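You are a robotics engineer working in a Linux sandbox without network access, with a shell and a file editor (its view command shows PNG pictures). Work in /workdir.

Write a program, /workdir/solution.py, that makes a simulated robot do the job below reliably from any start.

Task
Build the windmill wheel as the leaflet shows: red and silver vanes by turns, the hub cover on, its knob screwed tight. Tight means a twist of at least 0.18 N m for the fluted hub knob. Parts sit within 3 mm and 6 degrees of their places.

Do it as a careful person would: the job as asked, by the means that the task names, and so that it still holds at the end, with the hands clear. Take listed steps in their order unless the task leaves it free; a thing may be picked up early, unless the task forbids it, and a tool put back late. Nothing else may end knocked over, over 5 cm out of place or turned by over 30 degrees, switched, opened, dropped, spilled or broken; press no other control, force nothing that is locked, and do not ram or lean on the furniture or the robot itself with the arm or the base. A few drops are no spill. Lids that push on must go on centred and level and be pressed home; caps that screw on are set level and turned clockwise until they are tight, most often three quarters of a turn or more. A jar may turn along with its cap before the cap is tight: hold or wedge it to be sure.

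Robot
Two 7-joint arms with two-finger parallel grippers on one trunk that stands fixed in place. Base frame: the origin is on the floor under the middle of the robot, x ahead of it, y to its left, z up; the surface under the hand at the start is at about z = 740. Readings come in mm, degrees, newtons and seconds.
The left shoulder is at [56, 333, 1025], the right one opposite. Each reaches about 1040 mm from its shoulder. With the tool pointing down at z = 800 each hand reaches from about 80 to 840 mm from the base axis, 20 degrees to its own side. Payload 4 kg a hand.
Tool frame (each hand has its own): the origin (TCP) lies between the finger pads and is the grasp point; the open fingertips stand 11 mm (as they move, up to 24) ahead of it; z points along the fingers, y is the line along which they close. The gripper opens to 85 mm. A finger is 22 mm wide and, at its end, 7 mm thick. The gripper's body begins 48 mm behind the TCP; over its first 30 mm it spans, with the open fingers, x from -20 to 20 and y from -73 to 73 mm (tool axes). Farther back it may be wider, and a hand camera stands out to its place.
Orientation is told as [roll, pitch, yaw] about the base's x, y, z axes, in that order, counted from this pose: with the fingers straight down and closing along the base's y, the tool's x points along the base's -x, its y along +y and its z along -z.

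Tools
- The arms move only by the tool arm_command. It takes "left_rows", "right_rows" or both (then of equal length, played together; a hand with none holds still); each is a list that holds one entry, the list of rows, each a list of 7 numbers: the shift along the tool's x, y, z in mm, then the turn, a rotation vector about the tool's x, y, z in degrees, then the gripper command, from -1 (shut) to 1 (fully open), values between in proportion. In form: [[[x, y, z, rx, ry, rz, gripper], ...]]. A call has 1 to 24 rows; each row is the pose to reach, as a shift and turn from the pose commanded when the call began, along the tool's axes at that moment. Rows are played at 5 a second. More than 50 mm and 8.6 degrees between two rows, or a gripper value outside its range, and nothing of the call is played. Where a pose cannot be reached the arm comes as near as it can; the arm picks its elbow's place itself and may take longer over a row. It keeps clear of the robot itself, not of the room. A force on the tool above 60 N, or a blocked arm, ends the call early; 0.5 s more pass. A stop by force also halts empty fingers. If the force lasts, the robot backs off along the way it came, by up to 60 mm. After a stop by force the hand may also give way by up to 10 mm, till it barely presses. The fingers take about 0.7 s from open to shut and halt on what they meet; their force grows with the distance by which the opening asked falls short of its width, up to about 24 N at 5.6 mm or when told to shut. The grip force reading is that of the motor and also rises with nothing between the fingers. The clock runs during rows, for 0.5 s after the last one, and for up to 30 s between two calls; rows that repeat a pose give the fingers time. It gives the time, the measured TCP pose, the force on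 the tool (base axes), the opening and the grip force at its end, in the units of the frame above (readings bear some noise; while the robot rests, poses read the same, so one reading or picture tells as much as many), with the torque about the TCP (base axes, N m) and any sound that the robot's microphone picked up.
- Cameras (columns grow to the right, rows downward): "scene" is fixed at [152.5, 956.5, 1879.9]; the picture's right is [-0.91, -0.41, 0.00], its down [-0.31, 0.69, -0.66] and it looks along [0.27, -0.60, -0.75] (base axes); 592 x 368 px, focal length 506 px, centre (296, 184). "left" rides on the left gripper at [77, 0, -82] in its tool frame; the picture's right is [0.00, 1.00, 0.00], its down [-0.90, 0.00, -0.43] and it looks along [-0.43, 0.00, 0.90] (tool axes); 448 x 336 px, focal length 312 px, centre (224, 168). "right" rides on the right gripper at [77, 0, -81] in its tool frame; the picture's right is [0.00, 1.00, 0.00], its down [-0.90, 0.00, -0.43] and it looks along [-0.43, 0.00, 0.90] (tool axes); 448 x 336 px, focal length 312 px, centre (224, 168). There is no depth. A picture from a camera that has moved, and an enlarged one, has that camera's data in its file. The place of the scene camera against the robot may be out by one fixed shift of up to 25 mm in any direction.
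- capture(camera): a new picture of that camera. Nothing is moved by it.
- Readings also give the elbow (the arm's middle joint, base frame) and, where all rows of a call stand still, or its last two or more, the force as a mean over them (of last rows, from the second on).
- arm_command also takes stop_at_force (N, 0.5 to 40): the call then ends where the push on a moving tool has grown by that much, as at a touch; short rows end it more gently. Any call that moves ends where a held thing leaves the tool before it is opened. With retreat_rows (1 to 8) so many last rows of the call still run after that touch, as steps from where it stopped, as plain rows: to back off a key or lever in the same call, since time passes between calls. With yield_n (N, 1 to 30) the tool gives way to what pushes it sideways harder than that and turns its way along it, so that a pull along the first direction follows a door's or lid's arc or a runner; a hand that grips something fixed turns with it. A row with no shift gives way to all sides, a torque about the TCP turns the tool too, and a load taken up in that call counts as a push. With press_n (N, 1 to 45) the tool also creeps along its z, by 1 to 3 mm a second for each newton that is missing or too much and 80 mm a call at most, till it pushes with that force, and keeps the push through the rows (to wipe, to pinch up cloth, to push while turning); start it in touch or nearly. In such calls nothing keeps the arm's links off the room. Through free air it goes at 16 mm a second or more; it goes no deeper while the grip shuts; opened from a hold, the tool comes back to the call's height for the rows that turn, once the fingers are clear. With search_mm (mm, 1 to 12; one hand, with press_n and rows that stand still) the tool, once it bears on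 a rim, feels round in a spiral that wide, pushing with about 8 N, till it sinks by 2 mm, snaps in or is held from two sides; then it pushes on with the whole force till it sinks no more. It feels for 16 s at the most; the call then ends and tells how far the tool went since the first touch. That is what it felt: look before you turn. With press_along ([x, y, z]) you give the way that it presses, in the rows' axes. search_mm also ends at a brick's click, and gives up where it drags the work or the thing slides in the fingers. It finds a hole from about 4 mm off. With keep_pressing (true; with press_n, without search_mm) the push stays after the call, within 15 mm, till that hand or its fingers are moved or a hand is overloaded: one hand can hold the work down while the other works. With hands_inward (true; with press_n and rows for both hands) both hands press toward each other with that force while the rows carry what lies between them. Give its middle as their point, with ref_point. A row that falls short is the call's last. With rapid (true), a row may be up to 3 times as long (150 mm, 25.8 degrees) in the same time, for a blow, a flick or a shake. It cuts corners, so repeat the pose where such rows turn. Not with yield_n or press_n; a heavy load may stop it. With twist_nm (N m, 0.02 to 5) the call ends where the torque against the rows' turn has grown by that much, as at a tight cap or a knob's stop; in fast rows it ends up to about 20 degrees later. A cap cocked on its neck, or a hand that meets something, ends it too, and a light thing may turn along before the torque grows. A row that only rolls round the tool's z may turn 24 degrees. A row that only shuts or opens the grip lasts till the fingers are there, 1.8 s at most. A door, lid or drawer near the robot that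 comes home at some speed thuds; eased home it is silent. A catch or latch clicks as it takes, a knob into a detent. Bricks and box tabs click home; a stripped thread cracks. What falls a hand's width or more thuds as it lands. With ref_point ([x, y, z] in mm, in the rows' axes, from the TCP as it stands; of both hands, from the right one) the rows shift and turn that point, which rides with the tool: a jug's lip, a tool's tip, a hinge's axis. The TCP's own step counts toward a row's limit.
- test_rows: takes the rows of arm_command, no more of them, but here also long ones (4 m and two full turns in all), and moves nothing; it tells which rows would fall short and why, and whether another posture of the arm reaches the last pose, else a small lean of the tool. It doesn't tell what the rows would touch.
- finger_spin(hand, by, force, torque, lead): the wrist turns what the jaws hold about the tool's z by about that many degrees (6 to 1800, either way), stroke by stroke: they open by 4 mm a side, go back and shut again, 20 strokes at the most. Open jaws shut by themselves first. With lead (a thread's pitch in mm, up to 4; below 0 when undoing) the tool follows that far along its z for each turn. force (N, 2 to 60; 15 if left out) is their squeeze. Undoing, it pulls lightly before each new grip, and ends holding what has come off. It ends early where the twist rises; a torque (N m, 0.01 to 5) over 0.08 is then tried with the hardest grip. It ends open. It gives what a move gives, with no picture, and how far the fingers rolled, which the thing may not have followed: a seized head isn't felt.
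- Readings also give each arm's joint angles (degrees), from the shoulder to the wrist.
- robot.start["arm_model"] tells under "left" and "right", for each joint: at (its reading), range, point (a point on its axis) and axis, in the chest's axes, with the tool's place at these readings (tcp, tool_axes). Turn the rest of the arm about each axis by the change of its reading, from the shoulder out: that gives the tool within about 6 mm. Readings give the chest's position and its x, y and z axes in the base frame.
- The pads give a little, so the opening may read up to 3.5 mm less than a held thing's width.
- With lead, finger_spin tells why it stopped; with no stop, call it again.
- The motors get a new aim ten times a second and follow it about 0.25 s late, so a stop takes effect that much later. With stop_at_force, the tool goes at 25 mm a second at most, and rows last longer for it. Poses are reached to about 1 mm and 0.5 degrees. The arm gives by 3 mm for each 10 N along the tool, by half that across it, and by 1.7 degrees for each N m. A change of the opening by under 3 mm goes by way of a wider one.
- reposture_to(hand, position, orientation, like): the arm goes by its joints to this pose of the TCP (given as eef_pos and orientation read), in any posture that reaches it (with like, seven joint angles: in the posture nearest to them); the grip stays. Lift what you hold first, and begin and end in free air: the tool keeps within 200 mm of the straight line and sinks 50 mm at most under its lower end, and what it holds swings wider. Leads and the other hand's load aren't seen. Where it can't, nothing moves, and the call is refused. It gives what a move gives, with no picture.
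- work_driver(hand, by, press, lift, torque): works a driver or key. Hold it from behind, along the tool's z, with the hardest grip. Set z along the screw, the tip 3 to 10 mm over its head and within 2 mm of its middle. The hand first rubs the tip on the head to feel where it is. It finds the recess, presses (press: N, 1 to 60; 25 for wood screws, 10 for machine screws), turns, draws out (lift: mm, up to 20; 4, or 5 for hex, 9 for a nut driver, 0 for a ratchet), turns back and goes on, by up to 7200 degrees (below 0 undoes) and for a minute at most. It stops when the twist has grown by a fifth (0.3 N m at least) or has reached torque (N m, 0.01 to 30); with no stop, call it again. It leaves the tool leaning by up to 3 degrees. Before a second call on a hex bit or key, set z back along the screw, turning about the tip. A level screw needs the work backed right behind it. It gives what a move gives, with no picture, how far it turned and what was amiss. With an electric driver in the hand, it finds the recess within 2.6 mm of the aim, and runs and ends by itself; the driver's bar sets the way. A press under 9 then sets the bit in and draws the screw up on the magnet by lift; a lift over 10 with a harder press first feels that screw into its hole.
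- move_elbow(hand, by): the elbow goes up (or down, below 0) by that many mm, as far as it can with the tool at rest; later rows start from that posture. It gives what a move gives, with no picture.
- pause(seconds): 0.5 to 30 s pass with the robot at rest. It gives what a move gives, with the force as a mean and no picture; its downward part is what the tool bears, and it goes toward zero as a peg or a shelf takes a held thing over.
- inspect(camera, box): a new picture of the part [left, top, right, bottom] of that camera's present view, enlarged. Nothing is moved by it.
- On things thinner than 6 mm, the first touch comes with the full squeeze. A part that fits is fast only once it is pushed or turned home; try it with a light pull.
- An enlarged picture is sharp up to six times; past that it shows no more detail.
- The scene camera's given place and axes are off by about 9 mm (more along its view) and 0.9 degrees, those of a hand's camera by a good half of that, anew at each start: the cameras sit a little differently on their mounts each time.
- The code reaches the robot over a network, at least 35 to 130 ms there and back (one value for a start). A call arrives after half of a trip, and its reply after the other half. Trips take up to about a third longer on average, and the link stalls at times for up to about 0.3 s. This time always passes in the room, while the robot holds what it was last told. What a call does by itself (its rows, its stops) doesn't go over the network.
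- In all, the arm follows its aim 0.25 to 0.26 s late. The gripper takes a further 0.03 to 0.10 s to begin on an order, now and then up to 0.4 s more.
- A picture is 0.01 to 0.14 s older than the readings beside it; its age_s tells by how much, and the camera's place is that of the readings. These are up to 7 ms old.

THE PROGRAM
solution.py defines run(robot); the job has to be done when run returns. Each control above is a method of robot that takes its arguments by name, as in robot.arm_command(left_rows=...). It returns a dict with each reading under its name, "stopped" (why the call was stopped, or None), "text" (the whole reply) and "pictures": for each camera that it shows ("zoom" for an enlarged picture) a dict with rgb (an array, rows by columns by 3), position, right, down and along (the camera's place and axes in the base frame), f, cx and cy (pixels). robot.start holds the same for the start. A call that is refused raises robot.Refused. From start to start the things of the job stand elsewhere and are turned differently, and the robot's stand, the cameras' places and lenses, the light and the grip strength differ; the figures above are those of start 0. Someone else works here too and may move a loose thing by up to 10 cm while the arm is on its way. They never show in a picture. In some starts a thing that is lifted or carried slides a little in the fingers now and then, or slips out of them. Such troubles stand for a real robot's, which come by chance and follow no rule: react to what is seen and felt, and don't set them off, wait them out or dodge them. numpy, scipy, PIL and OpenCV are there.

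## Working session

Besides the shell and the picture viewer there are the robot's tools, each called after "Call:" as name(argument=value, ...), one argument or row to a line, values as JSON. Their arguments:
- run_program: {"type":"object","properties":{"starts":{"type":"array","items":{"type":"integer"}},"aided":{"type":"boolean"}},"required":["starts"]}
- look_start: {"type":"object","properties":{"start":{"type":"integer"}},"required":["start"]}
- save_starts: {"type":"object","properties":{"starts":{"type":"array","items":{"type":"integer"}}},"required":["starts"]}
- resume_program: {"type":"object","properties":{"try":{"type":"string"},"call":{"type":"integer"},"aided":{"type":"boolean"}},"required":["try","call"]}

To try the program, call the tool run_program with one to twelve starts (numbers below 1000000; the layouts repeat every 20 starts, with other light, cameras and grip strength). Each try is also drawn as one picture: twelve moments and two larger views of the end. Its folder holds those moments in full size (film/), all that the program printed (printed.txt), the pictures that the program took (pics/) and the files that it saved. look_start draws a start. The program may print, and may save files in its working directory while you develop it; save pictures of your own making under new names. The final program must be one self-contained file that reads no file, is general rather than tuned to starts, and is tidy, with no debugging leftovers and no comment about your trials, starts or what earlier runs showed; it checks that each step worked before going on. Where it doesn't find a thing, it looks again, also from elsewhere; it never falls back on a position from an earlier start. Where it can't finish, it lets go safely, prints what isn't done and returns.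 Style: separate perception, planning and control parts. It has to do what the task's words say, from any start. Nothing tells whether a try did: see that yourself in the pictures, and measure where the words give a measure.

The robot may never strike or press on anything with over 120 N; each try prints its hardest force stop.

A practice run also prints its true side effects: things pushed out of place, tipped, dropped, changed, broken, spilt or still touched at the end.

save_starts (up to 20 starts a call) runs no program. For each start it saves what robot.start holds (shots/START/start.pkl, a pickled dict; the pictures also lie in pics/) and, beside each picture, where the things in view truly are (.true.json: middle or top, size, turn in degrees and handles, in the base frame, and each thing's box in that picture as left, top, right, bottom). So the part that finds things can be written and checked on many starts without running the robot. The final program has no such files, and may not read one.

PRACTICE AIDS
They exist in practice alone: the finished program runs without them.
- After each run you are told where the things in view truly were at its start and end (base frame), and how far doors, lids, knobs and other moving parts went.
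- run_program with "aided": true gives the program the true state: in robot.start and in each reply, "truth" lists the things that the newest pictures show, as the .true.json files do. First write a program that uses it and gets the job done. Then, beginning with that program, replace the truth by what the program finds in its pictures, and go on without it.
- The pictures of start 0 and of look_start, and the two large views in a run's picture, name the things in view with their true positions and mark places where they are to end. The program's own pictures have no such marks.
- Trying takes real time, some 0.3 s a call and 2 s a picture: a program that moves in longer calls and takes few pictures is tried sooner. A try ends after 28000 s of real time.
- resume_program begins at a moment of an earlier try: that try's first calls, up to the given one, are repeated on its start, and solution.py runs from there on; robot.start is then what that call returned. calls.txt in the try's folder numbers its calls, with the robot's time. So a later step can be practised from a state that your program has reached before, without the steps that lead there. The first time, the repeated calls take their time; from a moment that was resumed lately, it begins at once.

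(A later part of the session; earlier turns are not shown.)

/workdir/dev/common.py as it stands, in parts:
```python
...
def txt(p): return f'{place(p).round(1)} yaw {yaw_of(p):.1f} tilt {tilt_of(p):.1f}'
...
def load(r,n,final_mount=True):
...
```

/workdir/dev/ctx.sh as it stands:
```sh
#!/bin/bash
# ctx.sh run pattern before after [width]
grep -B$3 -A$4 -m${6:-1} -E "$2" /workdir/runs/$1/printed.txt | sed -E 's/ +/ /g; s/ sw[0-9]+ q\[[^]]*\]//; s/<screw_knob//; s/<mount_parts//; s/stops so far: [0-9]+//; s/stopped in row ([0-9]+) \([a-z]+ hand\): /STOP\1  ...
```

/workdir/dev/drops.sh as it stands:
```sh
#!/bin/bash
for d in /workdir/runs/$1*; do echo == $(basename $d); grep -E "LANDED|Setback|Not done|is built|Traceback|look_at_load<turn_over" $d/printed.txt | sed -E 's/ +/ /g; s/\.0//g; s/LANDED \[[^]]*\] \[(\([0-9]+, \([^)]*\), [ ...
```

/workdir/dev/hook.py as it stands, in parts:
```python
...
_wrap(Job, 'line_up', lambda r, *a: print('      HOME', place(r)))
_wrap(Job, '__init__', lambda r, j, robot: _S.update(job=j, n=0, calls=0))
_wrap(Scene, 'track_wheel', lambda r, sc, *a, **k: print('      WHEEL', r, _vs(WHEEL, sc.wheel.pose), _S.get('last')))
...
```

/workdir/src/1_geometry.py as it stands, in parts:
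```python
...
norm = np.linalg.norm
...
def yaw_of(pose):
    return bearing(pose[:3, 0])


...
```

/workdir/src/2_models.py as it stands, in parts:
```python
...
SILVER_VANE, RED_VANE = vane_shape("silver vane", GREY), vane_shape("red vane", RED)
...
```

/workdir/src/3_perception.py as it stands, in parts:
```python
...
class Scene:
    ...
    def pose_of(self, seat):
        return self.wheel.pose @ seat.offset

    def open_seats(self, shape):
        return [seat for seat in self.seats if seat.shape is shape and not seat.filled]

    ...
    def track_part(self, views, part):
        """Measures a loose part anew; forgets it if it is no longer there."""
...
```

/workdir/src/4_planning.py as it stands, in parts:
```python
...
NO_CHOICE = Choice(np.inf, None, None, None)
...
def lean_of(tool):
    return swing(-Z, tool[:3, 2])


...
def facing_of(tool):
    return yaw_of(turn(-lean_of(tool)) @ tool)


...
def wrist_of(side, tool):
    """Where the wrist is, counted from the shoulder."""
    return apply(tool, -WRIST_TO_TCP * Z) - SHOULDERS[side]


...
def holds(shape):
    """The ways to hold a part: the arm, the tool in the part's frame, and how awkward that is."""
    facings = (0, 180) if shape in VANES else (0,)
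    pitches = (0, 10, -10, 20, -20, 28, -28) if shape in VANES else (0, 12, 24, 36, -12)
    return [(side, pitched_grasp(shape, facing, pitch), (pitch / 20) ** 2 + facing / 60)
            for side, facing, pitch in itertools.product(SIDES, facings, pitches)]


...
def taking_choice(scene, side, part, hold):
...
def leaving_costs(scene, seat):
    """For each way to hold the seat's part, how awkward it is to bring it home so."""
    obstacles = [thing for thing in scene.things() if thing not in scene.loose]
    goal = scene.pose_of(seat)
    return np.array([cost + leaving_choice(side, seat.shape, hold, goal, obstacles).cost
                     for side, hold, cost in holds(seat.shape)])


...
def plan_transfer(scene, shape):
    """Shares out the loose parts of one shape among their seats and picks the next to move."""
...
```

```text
truly, at the start (base frame, mm): windmill wheel frame middle [586.0, -19.0, 771.0], turned 16.0 degrees; silver windmill vane middle [449.0, 489.0, 754.0], turned 107.0 degrees; red windmill vane middle [467.0, 251.0, 756.0], turned 0.0 degrees; silver windmill vane middle [467.0, 335.0, 756.0], turned 0.0 degrees; red windmill vane middle [543.0, -256.0, 756.0], turned 175.0 degrees; silver windmill vane middle [597.0, 448.0, 756.0], turned 0.0 degrees; red windmill vane middle [614.0, 335.0, 756.0], turned 0.0 degrees; silver windmill vane middle [484.0, -496.0, 754.0], turned -98.0 degrees; red windmill vane middle [492.0, -333.0, 756.0], turned -5.0 degrees; windmill hub cover middle [636.0, -393.0, 754.0], turned 101.0 degrees; fluted hub knob middle [566.0, 247.0, 756.0], turned 161.0 degrees; windmill vane tray middle [545.0, 335.0, 747.0], turned -90.0 degrees; windmill parts tray middle [570.0, -340.0, 747.0], turned -95.0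 degrees
truly, at the end (base frame, mm): windmill wheel frame middle [585.0, -19.0, 771.0], turned 16.0 degrees; silver windmill vane middle [671.0, 6.0, 760.0], turned 16.0 degrees; red windmill vane middle [541.0, -97.0, 760.0], turned -119.0 degrees; silver windmill vane middle [499.0, -43.0, 760.0], turned -164.0 degrees; red windmill vane middle [629.0, 60.0, 760.0], turned 61.0 degrees; silver windmill vane middle [610.0, -105.0, 760.0], turned -74.0 degrees; red windmill vane middle [663.0, -62.0, 760.0], turned -29.0 degrees; silver windmill vane middle [560.0, 68.0, 760.0], turned 106.0 degrees; red windmill vane middle [507.0, 25.0, 760.0], turned 151.0 degrees; windmill hub cover middle [585.0, -18.0, 782.0], turned 145.0 degrees; fluted hub knob middle [585.0, -19.0, 804.0], turned 121.0 degrees; windmill vane tray middle [545.0, 335.0, 747.0], turned -90.0 degrees; windmill parts tray middle [570.0, -340.0, 747.0], turned -95.0 degrees
324] 662s r travel<park<withdraw n15 [ 397.8 -522.2  959.6] f-0 l0 w84.9 F[ 0.9 -0.4  0.5] T0.01 sw1 q[-24  16   7 104  -2  60  32]
The windmill wheel is built and its knob is tight.
                                                                                                                                                                                                                                                                                                                                                                                                                                                                                                                                                                                                                                                                                                                                                                                                                                                                                                                                                                                                                                                                                                                                                                                                                                                                                                  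                                                                                                                                                                                                                                                                                                                                                                                                                                                                                                                                                                                                                                                                                                                                                                                                                                                                                                                                                                                                                                                                                          
cpu 30 views 59

start 816: the program ran to its end; ended at 713 s after 320 calls; force stops 0; side effects: none; picture: runs/027_start816/film.png
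truly, at the start (base frame, mm): windmill wheel frame middle [566.0, 43.0, 771.0], turned -173.0 degrees; silver windmill vane middle [536.0, 455.0, 756.0], turned -3.0 degrees; red windmill vane middle [526.0, 288.0, 756.0], turned -3.0 degrees; silver windmill vane middle [531.0, 372.0, 756.0], turned -3.0 degrees; red windmill vane middle [510.0, -173.0, 756.0], turned -2.0 degrees; silver windmill vane middle [682.0, 446.0, 756.0], turned -3.0 degrees; red windmill vane middle [676.0, 329.0, 756.0], turned -32.0 degrees; silver windmill vane middle [506.0, -340.0, 756.0], turned -2.0 degrees; red windmill vane middle [508.0, -256.0, 756.0], turned -2.0 degrees; windmill hub cover middle [661.0, -227.0, 754.0], turned 11.0 degrees; fluted hub knob middle [748.0, 116.0, 752.0], turned 76.0 degrees; windmill vane tray middle [609.0, 367.0, 747.0], turned -93.0 degrees; windmill parts tray middle [586.0, -259.0, 747.0], turned -92.0 degrees
truly, at the end (base frame, mm): windmill wheel frame middle [565.0, 35.0, 771.0], turned -171.0 degrees; silver windmill vane middle [654.0, 49.0, 760.0], turned 9.0 degrees; red windmill vane middle [618.0, 108.0, 760.0], turned 54.0 degrees; silver windmill vane middle [477.0, 21.0, 760.0], turned -171.0 degrees; red windmill vane middle [638.0, -18.0, 760.0], turned -36.0 degrees; silver windmill vane middle [580.0, -54.0, 760.0], turned -81.0 degrees; red windmill vane middle [513.0, -38.0, 760.0], turned -126.0 degrees; silver windmill vane middle [551.0, 124.0, 760.0], turned 99.0 degrees; red windmill vane middle [493.0, 87.0, 760.0], turned 144.0 degrees; windmill hub cover middle [565.0, 35.0, 782.0], turned 39.0 degrees; fluted hub knob middle [565.0, 35.0, 804.0], turned 21.0 degrees; windmill vane tray middle [609.0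, 367.0, 747.0], turned -93.0 degrees; windmill parts tray middle [586.0, -259.0, 747.0], turned -92.0 degrees
8
[320] 712s l travel<park<withdraw n15 [399.2 522.4 960.4] f0 l0 w85.2 F[ 0.6  0.1 -0.4] T-0.02 sw3 q[-32  16  -3 104   1  60  28]
The windmill wheel is built and its knob is tight.
                                                                                                                                                                                                                                                                                                                                                                                                                                                                                                                                                                                                                                                                                                                                                                                                                                                                                                                                                                                                                                                                                                                                                                                                                                                                                                                                                                                                                                                                                                                                                                                                                                                                                                                                                                                                                                                                                                                                                                                                                                                                                                                                                                                          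                                                                                                                                                                                                  
cpu 28 views 59

start 919: the program ran to its end; ended at 698 s after 329 calls; force stops 0; side effects: none; picture: runs/027_start919/film.png
truly, at the start (base frame, mm): windmill wheel frame middle [473.0, 137.0, 771.0], turned -93.0 degrees; silver windmill vane middle [458.0, 564.0, 756.0], turned -4.0 degrees; red windmill vane middle [440.0, 385.0, 756.0], turned 0.0 degrees; silver windmill vane middle [451.0, 480.0, 756.0], turned -4.0 degrees; red windmill vane middle [377.0, -85.0, 756.0], turned 96.0 degrees; silver windmill vane middle [654.0, 623.0, 754.0], turned 103.0 degrees; red windmill vane middle [598.0, 469.0, 756.0], turned -4.0 degrees; silver windmill vane middle [359.0, -317.0, 756.0], turned 84.0 degrees; red windmill vane middle [402.0, -205.0, 756.0], turned 3.0 degrees; windmill hub cover middle [538.0, -169.0, 754.0], turned 96.0 degrees; fluted hub knob middle [621.0, 398.0, 756.0], turned -71.0 degrees; windmill vane tray middle [529.0, 474.0, 747.0], turned -94.0 degrees; windmill parts tray middle [480.0, -200.0, 747.0], turned -87.0 degrees
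truly, at the end (base frame, mm): windmill wheel frame middle [476.0, 135.0, 771.0], turned -93.0 degrees; silver windmill vane middle [566.0, 132.0, 760.0], turned -2.0 degrees; red windmill vane middle [410.0, 75.0, 760.0], turned -138.0 degrees; silver windmill vane middle [480.0, 225.0, 760.0], turned 88.0 degrees; red windmill vane middle [415.0, 202.0, 760.0], turned 133.0 degrees; silver windmill vane middle [472.0, 46.0, 760.0], turned -93.0 degrees; red windmill vane middle [542.0, 196.0, 760.0], turned 43.0 degrees; silver windmill vane middle [386.0, 140.0, 760.0], turned 177.0 degrees; red windmill vane middle [537.0, 69.0, 760.0], turned -47.0 degrees; windmill hub cover middle [476.0, 135.0, 782.0], turned 116.0 degrees; fluted hub knob middle [476.0, 135.0, 804.0], turned -172.0 degrees; windmill vane tray middle [529.0, 474.0, 747.0], turned -94.0 degrees; windmill parts tray middle [480.0, -200.0, 747.0], turned -87.0 degrees
t 0.4
[329] 698s l travel<park<withdraw n14 [399.5 519.4 960.4] f0 l0 w84.8 F[0.2 0.2 0. ] T0.01 sw3 q[-33  16  -5 104   2  60  28]
The windmill wheel is built and its knob is tight.
                                                                                                                                                                                                                                                                                                                                                                                                                                                                                                                                                                                                                                                                                                                                                                                                                                                                                                                                                                                                                                                                                                                                                                                                                                                                                                          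                                                                                                                                                                                                                                                                                                                                                                                                                                                                                                                                                                                                                                                                                                                                                                                                                                                                                                                                                                                                                                                                                  
cpu 50 views 62

start 1001: the program ran to its end; ended at 661 s after 320 calls; force stops 0; side effects: none; picture: runs/027_start1001/film.png
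truly, at the start (base frame, mm): windmill wheel frame middle [565.0, 91.0, 771.0], turned 91.0 degrees; silver windmill vane middle [456.0, 558.0, 756.0], turned -47.0 degrees; red windmill vane middle [430.0, 273.0, 752.0], turned -1.0 degrees; silver windmill vane middle [417.0, 435.0, 756.0], turned 0.0 degrees; red windmill vane middle [361.0, -26.0, 752.0], turned 0.0 degrees; silver windmill vane middle [609.0, 553.0, 756.0], turned -77.0 degrees; red windmill vane middle [564.0, 435.0, 756.0], turned 0.0 degrees; silver windmill vane middle [443.0, -329.0, 756.0], turned -171.0 degrees; red windmill vane middle [461.0, -238.0, 756.0], turned -4.0 degrees; windmill hub cover middle [616.0, -238.0, 754.0], turned -4.0 degrees; fluted hub knob middle [613.0, 325.0, 756.0], turned -110.0 degrees; windmill vane tray middle [495.0, 435.0, 747.0], turned -90.0 degrees; windmill parts tray middle [539.0, -243.0, 747.0], turned -94.0 degrees; windmill leaflet middle [852.0, 188.0, 873.0], turned -96.0 degrees
truly, at the end (base frame, mm): windmill wheel frame middle [567.0, 85.0, 771.0], turned 91.0 degrees; silver windmill vane middle [568.0, -4.0, 760.0], turned -89.0 degrees; red windmill vane middle [503.0, 148.0, 760.0], turned 136.0 degrees; silver windmill vane middle [566.0, 175.0, 760.0], turned 91.0 degrees; red windmill vane middle [631.0, 23.0, 760.0], turned -45.0 degrees; silver windmill vane middle [657.0, 87.0, 760.0], turned 1.0 degrees; red windmill vane middle [630.0, 150.0, 760.0], turned 46.0 degrees; silver windmill vane middle [478.0, 84.0, 760.0], turned -179.0 degrees; red windmill vane middle [505.0, 21.0, 760.0], turned -134.0 degrees; windmill hub cover middle [567.0, 86.0, 782.0], turned 45.0 degrees; fluted hub knob middle [567.0, 85.0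, 804.0], turned -166.0 degrees; windmill vane tray middle [495.0, 435.0, 747.0], turned -90.0 degrees; windmill parts tray middle [539.0, -243.0, 747.0], turned -94.0 degrees
6
[320] 661s l travel<park<withdraw n15 [400.1 520.6 959.8] f-0 l0 w85.0 F[ 0.  -0.1 -0.8] T0.02 sw7 q[-11  17  24 105  -8  60  38]
The windmill wheel is built and its knob is tight.
                                                                                                                                                                                                                                                                                                                                                                                                                                                                                                                                                                                                                                                                                                                                                                                                                                                                                                                                                                                                                                                                                                                                                                                                                                                                                                                                                                                                                                                                                                                                                                                                                                                                                                                                                                                                                                                                                                                                                                                                                                                                                                                         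                                                                                                                                                                                                                                                                   
cpu 28 views 59

start 1102: the program ran to its end; ended at 916 s after 363 calls; force stops 0; side effects: none; picture: runs/027_start1102/film.png
truly, at the start (base frame, mm): windmill wheel frame middle [597.0, 33.0, 771.0], turned -176.0 degrees; silver windmill vane middle [455.0, 491.0, 754.0], turned 107.0 degrees; red windmill vane middle [545.0, 255.0, 756.0], turned 4.0 degrees; silver windmill vane middle [539.0, 339.0, 756.0], turned 4.0 degrees; red windmill vane middle [531.0, -212.0, 756.0], turned 1.0 degrees; silver windmill vane middle [562.0, 470.0, 756.0], turned -98.0 degrees; red windmill vane middle [686.0, 348.0, 756.0], turned 4.0 degrees; silver windmill vane middle [525.0, -455.0, 754.0], turned -69.0 degrees; red windmill vane middle [532.0, -296.0, 756.0], turned 1.0 degrees; windmill hub cover middle [681.0, -270.0, 754.0], turned -180.0 degrees; fluted hub knob middle [687.0, 232.0, 756.0], turned 114.0 degrees; windmill parts tray middle [611.0, -294.0, 747.0], turned -89.0 degrees; windmill vane tray middle [617.0, 344.0, 747.0], turned -86.0 degrees
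truly, at the end (base frame, mm): windmill wheel frame middle [598.0, 35.0, 771.0], turned 180.0 degrees; silver windmill vane middle [687.0, 34.0, 760.0], turned 0.0 degrees; red windmill vane middle [661.0, 98.0, 760.0], turned 44.0 degrees; silver windmill vane middle [597.0, -55.0, 760.0], turned -90.0 degrees; red windmill vane middle [661.0, -29.0, 760.0], turned -45.0 degrees; silver windmill vane middle [508.0, 35.0, 760.0], turned 180.0 degrees; red windmill vane middle [533.0, -28.0, 760.0], turned -136.0 degrees; silver windmill vane middle [597.0, 125.0, 760.0], turned 90.0 degrees; red windmill vane middle [534.0, 99.0, 760.0], turned 135.0 degrees; windmill hub cover middle [597.0, 35.0, 782.0], turned -171.0 degrees; fluted hub knob middle [598.0, 35.0, 804.0], turned 58.0 degrees; windmill vane tray middle [615.0, 344.0, 747.0], turned -86.0 degrees; windmill parts tray middle [611.0, -294.0, 747.0], turned -89.0 degrees
8
[363] 916s l travel<park<withdraw n15 [400.  523.4 963. ] f0 l0 w84.6 F[-0.8 -0.4 -0.4] T0.01 sw1 q[-28  16   2 103  -1  60  30]
The windmill wheel is built and its knob is tight.
                                                                                                                                                                                                                                                                                                                                                                                                                                                                                                                                                                                                                                                                                                                                                                                                                                                                                                                                                                                                                                                                                                                                                                                                                                                                                                                 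                                                                                                                                                                                                                                                                                                                                                                                                                                                                                                                                                                                                                                                                                                                                                                                                                                                                                                                                                                                                                                                                           
cpu 206 views 74

start 1212: the program ran to its end; ended at 218 s after 138 calls; force stops 0; side effects: none; picture: runs/027_start1212/film.png
truly, at the start (base frame, mm): windmill wheel frame middle [720.0, -82.0, 771.0], turned -93.0 degrees; silver windmill vane middle [601.0, 404.0, 752.0], turned 144.0 degrees; red windmill vane middle [617.0, 138.0, 756.0], turned -6.0 degrees; silver windmill vane middle [606.0, 256.0, 756.0], turned 97.0 degrees; red windmill vane middle [535.0, -247.0, 752.0], turned 84.0 degrees; silver windmill vane middle [780.0, 289.0, 756.0], turned -6.0 degrees; red windmill vane middle [771.0, 206.0, 756.0], turned -6.0 degrees; silver windmill vane middle [610.0, -470.0, 756.0], turned -7.0 degrees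; red windmill vane middle [620.0, -387.0, 756.0], turned -7.0 degrees; windmill hub cover middle [745.0, -443.0, 754.0], turned -6.0 degrees; fluted hub knob middle [757.0, 132.0, 756.0], turned -76.0 degrees; windmill parts tray middle [697.0, -396.0, 747.0], turned -97.0 degrees; windmill vane tray middle [703.0, 213.0, 747.0], turned -96.0 degrees
truly, at the end (base frame, mm): windmill wheel frame middle [721.0, -85.0, 771.0], turned -93.0 degrees; silver windmill vane middle [601.0, 404.0, 752.0], turned 144.0 degrees; red windmill vane middle [617.0, 138.0, 756.0], turned -6.0 degrees; silver windmill vane middle [725.0, 4.0, 760.0], turned 87.0 degrees; red windmill vane middle [535.0, -247.0, 752.0], turned 84.0 degrees; silver windmill vane middle [780.0, 289.0, 756.0], turned -6.0 degrees; red windmill vane middle [771.0, 206.0, 756.0], turned -6.0 degrees; silver windmill vane middle [717.0, -175.0, 760.0], turned -93.0 degrees; red windmill vane middle [620.0, -387.0, 756.0], turned -7.0 degrees; windmill hub cover middle [745.0, -443.0, 754.0], turned -6.0 degrees; fluted hub knob middle [757.0, 132.0, 756.0], turned -76.0 degrees; windmill parts tray middle [697.0, -396.0, 747.0], turned -97.0 degrees
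3 105  -4  60  34]
Not done: silver vane 3; silver vane 4; red vane 1; red vane 2; red vane 3; red vane 4; the hub cover; setting the knob on; screwing the knob tight; the last check
                                                                                                                                                                                                                                                                                                                                                                                                                                                                                                                                                                                                                                                                                                                                                                                                                                                                                                                                                                                                                                                                                                                                                                                                                                                                                                                                                                                                                                                                                                                                                                                                                                                                                                                                                                                                                                                                                                                                                                                                                                                                                                                                                                                                                                                                                                         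                                                                                   
cpu 24 views 39

start 1311: the program ran to its end; ended at 830 s after 359 calls; force stops 0; side effects: none; picture: runs/027_start1311/film.png
truly, at the start (base frame, mm): windmill wheel frame middle [715.0, -80.0, 771.0], turned -90.0 degrees; silver windmill vane middle [694.0, 383.0, 756.0], turned 75.0 degrees; red windmill vane middle [600.0, 177.0, 756.0], turned -5.0 degrees; silver windmill vane middle [607.0, 260.0, 756.0], turned -5.0 degrees; red windmill vane middle [666.0, -285.0, 756.0], turned 1.0 degrees; silver windmill vane middle [795.0, 378.0, 755.0], turned 91.0 degrees; red windmill vane middle [748.0, 224.0, 756.0], turned 1.0 degrees; silver windmill vane middle [741.0, -503.0, 756.0], turned 76.0 degrees; red windmill vane middle [667.0, -368.0, 756.0], turned 1.0 degrees; windmill hub cover middle [815.0, -367.0, 754.0], turned 1.0 degrees; fluted hub knob middle [874.0, 26.0, 752.0], turned -15.0 degrees; windmill parts tray middle [745.0, -367.0, 747.0], turned -89.0 degrees
truly, at the end (base frame, mm): windmill wheel frame middle [714.0, -88.0, 771.0], turned -92.0 degrees; silver windmill vane middle [717.0, 2.0, 760.0], turned 87.0 degrees; red windmill vane middle [779.0, -27.0, 760.0], turned 43.0 degrees; silver windmill vane middle [803.0, -91.0, 760.0], turned -2.0 degrees; red windmill vane middle [648.0, -149.0, 760.0], turned -137.0 degrees; silver windmill vane middle [624.0, -85.0, 760.0], turned 178.0 degrees; red windmill vane middle [775.0, -153.0, 760.0], turned -47.0 degrees; silver windmill vane middle [711.0, -178.0, 760.0], turned -92.0 degrees; red windmill vane middle [652.0, -22.0, 760.0], turned 133.0 degrees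; windmill hub cover middle [714.0, -88.0, 782.0], turned 21.0 degrees; fluted hub knob middle [714.0, -88.0, 804.0], turned -34.0 degrees; windmill parts tray middle [745.0, -367.0, 747.0], turned -89.0 degrees; windmill vane tray middle [685.0, 254.0, 747.0], turned -95.0 degrees

[359] 830s r travel<park<withdraw n16 [ 400.6 -517.7  959.4] f0 l0 w84.7 F[ 0.2 -0.4 -0.3] T0.0 sw0 q[-26  16   4 104  -1  60  31]
The windmill wheel is built and its knob is tight.
                                                                                                                                                                                                                                                                                                                                                                                                                                                                                                                                                                                                                                                                                                                                                                                                                                                                                                                                                                                                                                                                                                                                                                                                                                                                                                                                                                                                                                                                                                                                                                                                                                                                                                                                                                                                                                                                                                                                                                                                              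                                                                                                                                                                                                                                                                                                                                                                              
cpu 59 views 69
```

```bash
cd /workdir; dev/drops.sh 027 120 | grep -v "is built"; for d in runs/027*; do echo -n "$(basename $d): $(grep TWIST $d/printed.txt | awk '{print $2}' | tr '\n' ' ') wig $(grep -c 'press<wiggle' $d/printed.txt); "; done
```

```text
== 027_start1001
== 027_start1102
the silver vane has left the left hand
the silver vane does not lie where it was seen before
== 027_start1212
a silver vane does not sit right
10 the silver vane cannot be gripped as planned
Not done: silver vane 3; silver vane 4; red vane 1; red vane 2; red vane 3; red vane 4; the hub cover; setting the knob 
== 027_start1311
the silver vane has left the right hand
the red vane has left the right hand
the hub cover does not lie where it was seen before
== 027_start204
the silver vane cannot be brought over its seat
== 027_start306
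== 027_start407
the silver vane does not lie where it was seen before
== 027_start508
the red vane does not lie where it was seen before
the knob does not lie where it was seen before
== 027_start610
== 027_start714
== 027_start816
== 027_start919
the silver vane does not lie where it was seen before
027_start1001: 0.362  wig 6; 027_start1102: 0.387  wig 9; 027_start1212:  wig 1; 027_start1311: 0.395  wig 7; 027_start204: 0.363  wig 7; 027_start306: 0.297 0.214 0.233  wig 8; 027_start407: 0.415  wig 8; 027_start508: 0.37  wig 5; 027_start610: 0.409  wig 8; 027_start714: 0.382  wig 7; 027_start816: 0.378  wig 8; 027_start919: 0.363  wig 8; 
```

```bash
cd /workdir && dev/ctx.sh 027_start1212 "Setback" 16 8 150 2 | head -50; echo; dev/ctx.sh 027_start204 "Setback" 12 3 150 1; cat dev/knobturn.py; python dev/knobturn.py 027_start306 2>&1 | tail -5
```

```text
[70] 130s r travel<send<view_from n6 [ 705.3 -120.3 991.7] f90 l26 w85.3 F[ 0.1 -0.1 -0.3] T-0.01
[71] view 21 right view_from<overhead_views<wheel_views
 WHEEL True [720.9 -86.1 740. ] yaw -2.8 tilt 0.0 (0.85, 425)
 FIT <genexpr> 0.70/107 silver vane [723.8 -36.2 747.7] yaw 88.0 tilt 1.0
 FIT <genexpr> 0.81/110 silver vane [723.1 -36.1 753.8] yaw 88.1 tilt 6.2
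[72] move_elbow {'hand': 'right', 'by': 200} None ['right hand out of reach, approached as far as the arm can: row 1']
[73] 134s r travel<send<view_from n6 [690.2 -45.1 994.1] f60 l26 w85.3 F[-0.4 -0.4 -0.9] T-0.03
[74] view 22 right view_from<overhead_views<wheel_views
 WHEEL True [720.8 -85.7 740. ] yaw -2.8 tilt 0.0 (0.86, 395)
 FIT <genexpr> 0.81/111 silver vane [723.9 -35.6 747.6] yaw 88.2 tilt 0.8
 FIT <genexpr> 0.87/112 silver vane [722.9 -36.6 753.8] yaw 88.0 tilt 6.1
[75] 136s r travel<send<view_from n6 [ 707.8 -187.3 994.9] f90 l26 w85.3 F[-0.5 0.5 -0.3] T-0.01
[76] view 23 right view_from<overhead_views<wheel_views
 WHEEL True [721.6 -86. 740. ] yaw -2.9 tilt 0.0 (0.87, 412)
 FIT <genexpr> 0.68/58 silver vane [724.6 -33.2 748.1] yaw 88.1 tilt 0.1
 FIT <genexpr> 0.81/54 silver vane [723.4 -34. 748.1] yaw 88.0 tilt 11.1
Setback: a silver vane does not sit right
[77] 138s r travel<send<view_from n6 [ 705.8 -70.3 1010.9] f60 l25 w85.3 F[-0.6 -0.6 -1.2] T0.04
[78] view 24 right view_from<overhead_views<look_for
 WHEEL True [720.9 -85.7 740. ] yaw -2.8 tilt 0.0 (0.83, 451)
 SEEN 0.82/108 silver vane [722.8 -35.7 750.4] yaw 87.9 tilt 5.3
 SEEN 0.81/112 silver vane [722.7 -36.5 755.1] yaw 87.9 tilt 6.8
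 SEEN 0.77/126 silver vane [722.6 -36.9 758.7] yaw 87.8 tilt 8.2
 SEEN 0.70/138 silver vane [723.7 -33.8 781.3] yaw 87.7 tilt 174.6
 SEEN 0.69/142 silver vane [723.5 -30.3 791.5] yaw 88.0 tilt 168.3
--
 WHEEL True [720.9 -86.2 740. ] yaw -2.9 tilt 0.0 (0.91, 167)
 HOME [723.09 -44.9 792.99]
[90] 156s r move<insert<carry_out n2 [723.3 -44.5 858.2] f87 l20 w14.3 F[ 0.5 -0.2 -0.2] T0.03
[91] 160s r feel_toward<insert<carry_out n12 [722.9 -44.4 806.7] f87 l20 w14.3 F[-0.6 0. 0.4] T-0.01
[92] 162s r feel_toward<insert<carry_out n9 [724.4 -44.8 794.1] f87 l20 w14.3 F[-0.7 0.2 0.2] T-0.03 STOP7 FORCE
[93] 162s r set_opening<let_go<insert n1 [723.2 -44.7 793.9] f87 l20 w19.9 F[-0.1 -0.2 -0.3] T-0.02
[94] 164s r move<rise<insert n7 [723.2 -44.1 854.2] f87 l20 w19.9 F[0.2 0.2 0.5] T0.01
[95] 166s r travel<send<view_from n2 [724.3 -37.3 840.8] f87 l20 w85.1 F[-0.2 -0.4 0. ] T0.01
[96] view 28 right carry_out
 WHEEL True [721. -86. 740.] yaw -2.9 tilt 0.0 (0.88, 195)
 FIT <genexpr> 0.86/118 silver vane [723. -40.4 747.7] yaw 87.3 tilt 0.7
 FIT <genexpr> 0.86/118 silver vane [722.8 -40.4 747.3] yaw 87.3 tilt 1.1
[97] 170s r travel<park<send n16 [ 398.9 -517. 959.9] f-0 l0 w84.9 F[ 0.4 0.2 -0.4] T-0.03
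[98] 174s l travel<send<view_from n12 [728.2 273.8 849.5] f-4 l31 w85.5 F[0. 0. 0.5] T0.0
[99] view 29 left reach_for
 FIT track_part 0.85/123 silver vane [737.1 295.8 736.8] yaw -5.7 tilt 3.7
Setback: the silver vane cannot be gripped as planned
[100] 174s l set_opening<free_hands n1 [728.1 273.9 849.9] f-4 l31 w85.5 F[-0.9 0. 0.1] T0.01
[101] 175s l move<rise<free_hands n2 [728. 274.4 857.8] f-4 l31 w85.5 F[ 0.6 -0.4 0.2] T0.0
[102] 178s l travel<send<view_from n7 [727.6 259.3 847.9] f-5 l11 w85.5 F[-0.5 -0.1 -0.1] T-0.02
[103] view 30 left reach_for
 FIT track_part 0.90/81 silver vane [734.1 296.2 740.9] yaw -5.3 tilt 1.6
Setback: the silver vane cannot be gripped as planned
[104] 179s l set_opening<free_hands n1 [727.6 259.3 847.8] f-5 l11 w85.5 F[ 0.3 -1. 0.1] T-0.01

[95] view 26 left reach_for<carry_out
 FIT track_part 0.82/118 silver vane [492.4 421.3 743.1] yaw -6.8 tilt 3.8
[96] 186s l move<take<carry_out n2 [491.2 419.3 804.4] f-7 l4 w30.6 F[-0.7 -0.6 -0.7] T-0.02
[97] 189s l feel_toward<take<carry_out n8 [490.4 419.2 780. ] f-7 l4 w30.6 F[0.7 0.6 0.2] T0.0
[98] 190s l set_opening<take<carry_out n1 [490.5 419.2 780.2] f-7 l4 w14.2 F[0.8 0. 0.8] T-0.02
[99] 192s l move<rise<take n9 [489.7 418.1 864.8] f-7 l4 w14.2 F[ 0.2 -0.6 -0.4] T-0.03
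[100] 194s l weigh_load<is_caught<take n6 [489.7 418.1 864.6] f-7 l4 w14.2 F[-0.1 0.8 -0.2] T0.03
 WEIGHT 0.33 silver vane
[101] 197s l travel<send<line_up n11 [616.7 45.8 862. ] f-16 l0 w14.2 F[ 0.1 -0.4 -0.1] T-0.01
[102] view 27 left look_at_load<line_up<insert
 FIT measure_load 0.74/99 silver vane [612.4 47.1 819.7] yaw -16.7 tilt 27.5
 WHEEL True [574.6 60.9 740. ] yaw -15.7 tilt 0.0 (0.85, 173)
Setback: the silver vane cannot be brought over its seat
[103] 199s l move<rise<lay_down n4 [616.8 49.1 898. ] f-16 l0 w14.2 F[-0.8 0.8 0. ] T0.02
[104] 204s l travel<send<lay_down n17 [580.9 403.7 862.9] f91 l28 w14.2 F[ 0.4 0.5 -0.8] T-0.02
[105] 208s l feel_toward<set_down<lay_down n19 [581.2 403.2 797.9] f91 l28 w14.2 F[-0.5 -0.6 -1.2] T0.0 STOP16 FORCE
exec(open('/workdir/dev/common.py').read())
for r in sys.argv[1:]:
    out=[]
    for n in range(nviews(r)-9,nviews(r)):
        d=rec(r,n); T={t['name']:t for t in d['truth'] or []}
        if 'fluted hub knob' in T and 'windmill wheel frame' in T:
            k,f=T['fluted hub knob'],T['windmill wheel frame']
            if k['centre'][2]<815 and k['centre'][2]>795: out.append((k['centre'][2],k['yaw']-f['yaw']))
    a=[o for o in out if o[0]>808][-1]; b=out[-1]
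    print(r,a,b,(a[1]-b[1])%360)
    for n in range(nviews(r)-9,nviews(r)):
                   ~~~~~~^^^
  File "<string>", line 42, in nviews
  File "<string>", line 40, in rundir
ValueError: invalid literal for int() with base 10: '027_start306'
```

```bash
cd /workdir && sed -i 's/_S.update(job=j, n=0, calls=0))/_S.update(job=j, n=0, calls=0))/' dev/hook.py; cat > /tmp/t6.py <<'EOF'
exec(open('/workdir/dev/common.py').read())
for n in (29,30,31,32):
    v,sc=load('27.1212',n);t=plan_transfer(sc,SILVER_VANE);part=t.part
    def opts(): return [(side[0],round(facing_of(h)),round(lean_of(h)[1]),round(taking_choice(sc,side,part,h).cost,1)) for side,h,c in holds(SILVER_VANE) if taking_choice(sc,side,part,h) is not NO_CHOICE]
    print(n,txt(part.pose),'plan',t.side,round(facing_of(t.hold)),round(lean_of(t.hold)[1]),t.seat and round(yaw_of(sc.pose_of(t.seat))),'span',norm(wrist_of(t.side,taking_choice(sc,t.side,part,t.hold).tool)).round(),opts())
    if n==29:
        for s in sc.open_seats(SILVER_VANE): print('  seat',round(yaw_of(sc.pose_of(s))),[(side[0],round(facing_of(h)),round(lean_of(h)[1]),round(c,1)) for (side,h,_),c in zip(holds(SILVER_VANE),leaving_costs(sc,s)) if c<1e9])
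    sc.track_part([v],part);print('  ->',txt(part.pose),opts())
EOF
python /tmp/t6.py 2>&1 | sed 's/np.float64//g' | cut -c1-420; sed -n '/^\[5[7-9]\]/,/^\[70\]/p' runs/027_start1212/printed.txt | sed -E 's/ +/ /g; s/ sw[0-9]+ q\[[^]]*\]//' | cut -c1-150;  grep "wind_up\|TWIST" runs/027_start306/printed.txt | sed -E 's/.* w([0-9.]+) .* T(-?[0-9.]+) .*/\2/' | tr '\n' ' '
```

```text
29 [737.2 299.6 737. ] yaw -6.8 tilt 9.2 plan left 0 -28 -3 span 520.0 [('l', 0, 0, (0.0)), ('l', 0, -10, (0.0)), ('l', 0, 10, (14.4)), ('l', 0, -20, (0.3)), ('l', 0, -28, (8.8)), ('l', 180, 0, (4.0)), ('l', 180, -10, (1.8)), ('l', 180, -20, (1.6)), ('l', 180, -28, (9.1)), ('r', 0, -20, (22.6)), ('r', 0, -28, (9.0)), ('r', 180, -20, (22.7)), ('r', 180, -28, (9.1))]
  seat -3 [('l', 0, -28, (2.1)), ('l', 180, -28, (5.3)), ('r', 0, -10, (1.0)), ('r', 0, -20, (1.1)), ('r', 0, -28, (2.0)), ('r', 180, -10, (4.6)), ('r', 180, -20, (4.5)), ('r', 180, -28, (5.3))]
  seat 177 [('l', 0, 10, (1.4)), ('l', 0, 20, (1.3)), ('l', 0, 28, (2.2)), ('l', 180, 10, (4.0)), ('l', 180, 20, (4.1)), ('l', 180, 28, (5.0)), ('r', 0, 0, (0.7)), ('r', 0, 10, (0.8)), ('r', 0, 20, (1.3)), ('r', 0, 28, (2.7)), ('r', 180, 0, (3.0)), ('r', 180, 10, (3.3)), ('r', 180, 20, (4.1)), ('r', 180, 28, (5.4))]
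  -> [737.1 295.8 736.8] yaw -5.7 tilt 3.7 [('l', 0, 0, (0.0)), ('l', 0, -10, (0.0)), ('l', 0, 10, (9.2)), ('l', 0, -20, (0.5)), ('l', 180, 0, (9.1)), ('l', 180, -10, (3.9)), ('l', 180, -20, (2.0)), ('r', 0, -28, (16.7)), ('r', 180, -28, (16.8))]
30 [737.1 295.8 736.8] yaw -5.7 tilt 3.7 plan left 0 10 177 span 712.0 [('l', 0, 0, (0.0)), ('l', 0, -10, (0.0)), ('l', 0, 10, (9.2)), ('l', 0, -20, (0.5)), ('l', 180, 0, (9.1)), ('l', 180, -10, (3.9)), ('l', 180, -20, (2.0)), ('r', 0, -28, (16.7)), ('r', 180, -28, (16.8))]
  -> [734.1 296.2 740.9] yaw -5.3 tilt 1.6 [('l', 0, 0, (0.2)), ('l', 0, -10, (0.0)), ('l', 0, -20, (0.0)), ('l', 0, -28, (0.8)), ('l', 180, 0, (9.8)), ('l', 180, -10, (4.0)), ('l', 180, -20, (1.8)), ('l', 180, -28, (2.0))]
31 [734.1 296.2 740.9] yaw -5.3 tilt 1.6 plan left 0 -28 -3 span 527.0 [('l', 0, 0, (0.2)), ('l', 0, -10, (0.0)), ('l', 0, -20, (0.0)), ('l', 0, -28, (0.8)), ('l', 180, 0, (9.8)), ('l', 180, -10, (4.0)), ('l', 180, -20, (1.8)), ('l', 180, -28, (2.0))]
  -> [737.4 297.9 735.7] yaw -6.8 tilt 6.9 [('l', 0, 0, (0.0)), ('l', 0, -10, (0.0)), ('l', 0, 10, (1.2)), ('l', 0, -20, (0.7)), ('l', 180, 0, (9.1)), ('l', 180, 10, (17.6)), ('l', 180, -10, (3.8)), ('l', 180, -20, (1.8)), ('r', 0, -28, (9.2)), ('r', 180, -28, (9.4))]
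32 [737.4 297.9 735.7] yaw -6.8 tilt 6.9 plan left 0 10 177 span 708.0 [('l', 0, 0, (0.0)), ('l', 0, -10, (0.0)), ('l', 0, 10, (1.2)), ('l', 0, -20, (0.7)), ('l', 180, 0, (9.1)), ('l', 180, 10, (17.6)), ('l', 180, -10, (3.8)), ('l', 180, -20, (1.8)), ('r', 0, -28, (9.2)), ('r', 180, -28, (9.4))]
  -> [733.7 296.2 739.7] yaw -5.4 tilt 1.0 [('l', 0, 0, (0.0)), ('l', 0, -10, (0.0)), ('l', 0, -20, (0.1)), ('l', 0, -28, (0.9)), ('l', 180, 0, (9.6)), ('l', 180, -10, (3.9)), ('l', 180, -20, (1.8)), ('l', 180, -28, (2.0))]
[57] 109s r feel_toward<take<carry_out n8 [610.2 200.6 782.4] f98 l21 w30.2 F[ 0.2 -0.1 0.6] T0.02
[58] 110s r set_opening<take<carry_out n1 [610.2 200.6 782.6] f98 l21 w14.8 F[-0.2 -0.3 0.2] T0.03
[59] 113s r move<rise<take n8 [610.2 201.3 858.2] f98 l21 w14.8 F[-0.1 0.3 -0.2] T0.0
[60] 114s r weigh_load<is_caught<take n6 [610.3 201.2 857.9] f98 l21 w14.8 F[-0.3 0.3 -0.6] T0.0
 WEIGHT 0.3 silver vane
[61] 117s r travel<send<line_up n8 [724.7 -48.2 860.7] f87 l20 w14.6 F[ 1.2 -0.8 0. ] T0.03
[62] view 19 right look_at_load<line_up<insert
 FIT measure_load 0.71/79 silver vane [724.6 -42.5 815.6] yaw 88.3 tilt 5.1
 WHEEL True wheel frame [721.2 -86.1 740. ] yaw -2.9 tilt 0.0 (0.9, 164)
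 HOME [722.82 -49.87 792.37]
[63] 118s r move<insert<carry_out n2 [722.9 -49.5 860.5] f86 l25 w14.6 F[ 0.6 -0.1 -0.5] T0.02
[64] 121s r feel_toward<insert<carry_out n13 [723.4 -50.7 805.6] f86 l25 w14.6 F[-1. 0. 0.3] T0.03
[65] 123s r feel_toward<insert<carry_out n9 [724. -51. 792.7] f86 l25 w14.6 F[0.2 0.2 1.1] T0.01 stopped in row 7 (right hand): the force on the tool 
[66] 124s r set_opening<let_go<insert n1 [724. -51. 792.6] f86 l25 w20.4 F[-0.6 -0.2 -0.2] T0.02
[67] 126s r move<rise<insert n7 [724.7 -50.8 856.5] f86 l25 w20.4 F[0.5 0.1 0.6] T-0.04
[68] 128s r travel<send<view_from n2 [720.8 -43.2 841.5] f86 l25 w85.3 F[-0.4 -0.5 0.6] T-0.02
[69] view 20 right view_from<close_view<carry_out
 WHEEL True wheel frame [721.1 -86. 740. ] yaw -2.8 tilt 0.0 (0.87, 191)
 FIT <genexpr> 0.78/111 silver vane [723.5 -36.5 747.9] yaw 87.6 tilt 1.0
 FIT <genexpr> 0.89/121 silver vane [723.1 -37. 755.4] yaw 87.9 tilt 6.5
[70] 130s r travel<send<view_from n6 [ 705.3 -120.3 991.7] f90 l26 w85.3 F[ 0.1 -0.1 -0.3] T-0.01
0.29 0.29 0.3 0.3 0.28 0.25 0.22 0.18 0.21 0.14 0.09 0.11 0.06 0.18 0.27       TWIST 0.297 0.22 0.21 0.21 0.13 0.12 0.13 0.18 0.17 0.14 0.19 0.26 0.19 0.14 0.16 0.34       TWIST 0.214 0.23 0.1 0.25 0.21 0.18 0.07 0.19 0.19 0.15 0.17 0.17 0.26 0.22 0.21 0.19       TWIST 0.233 
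```

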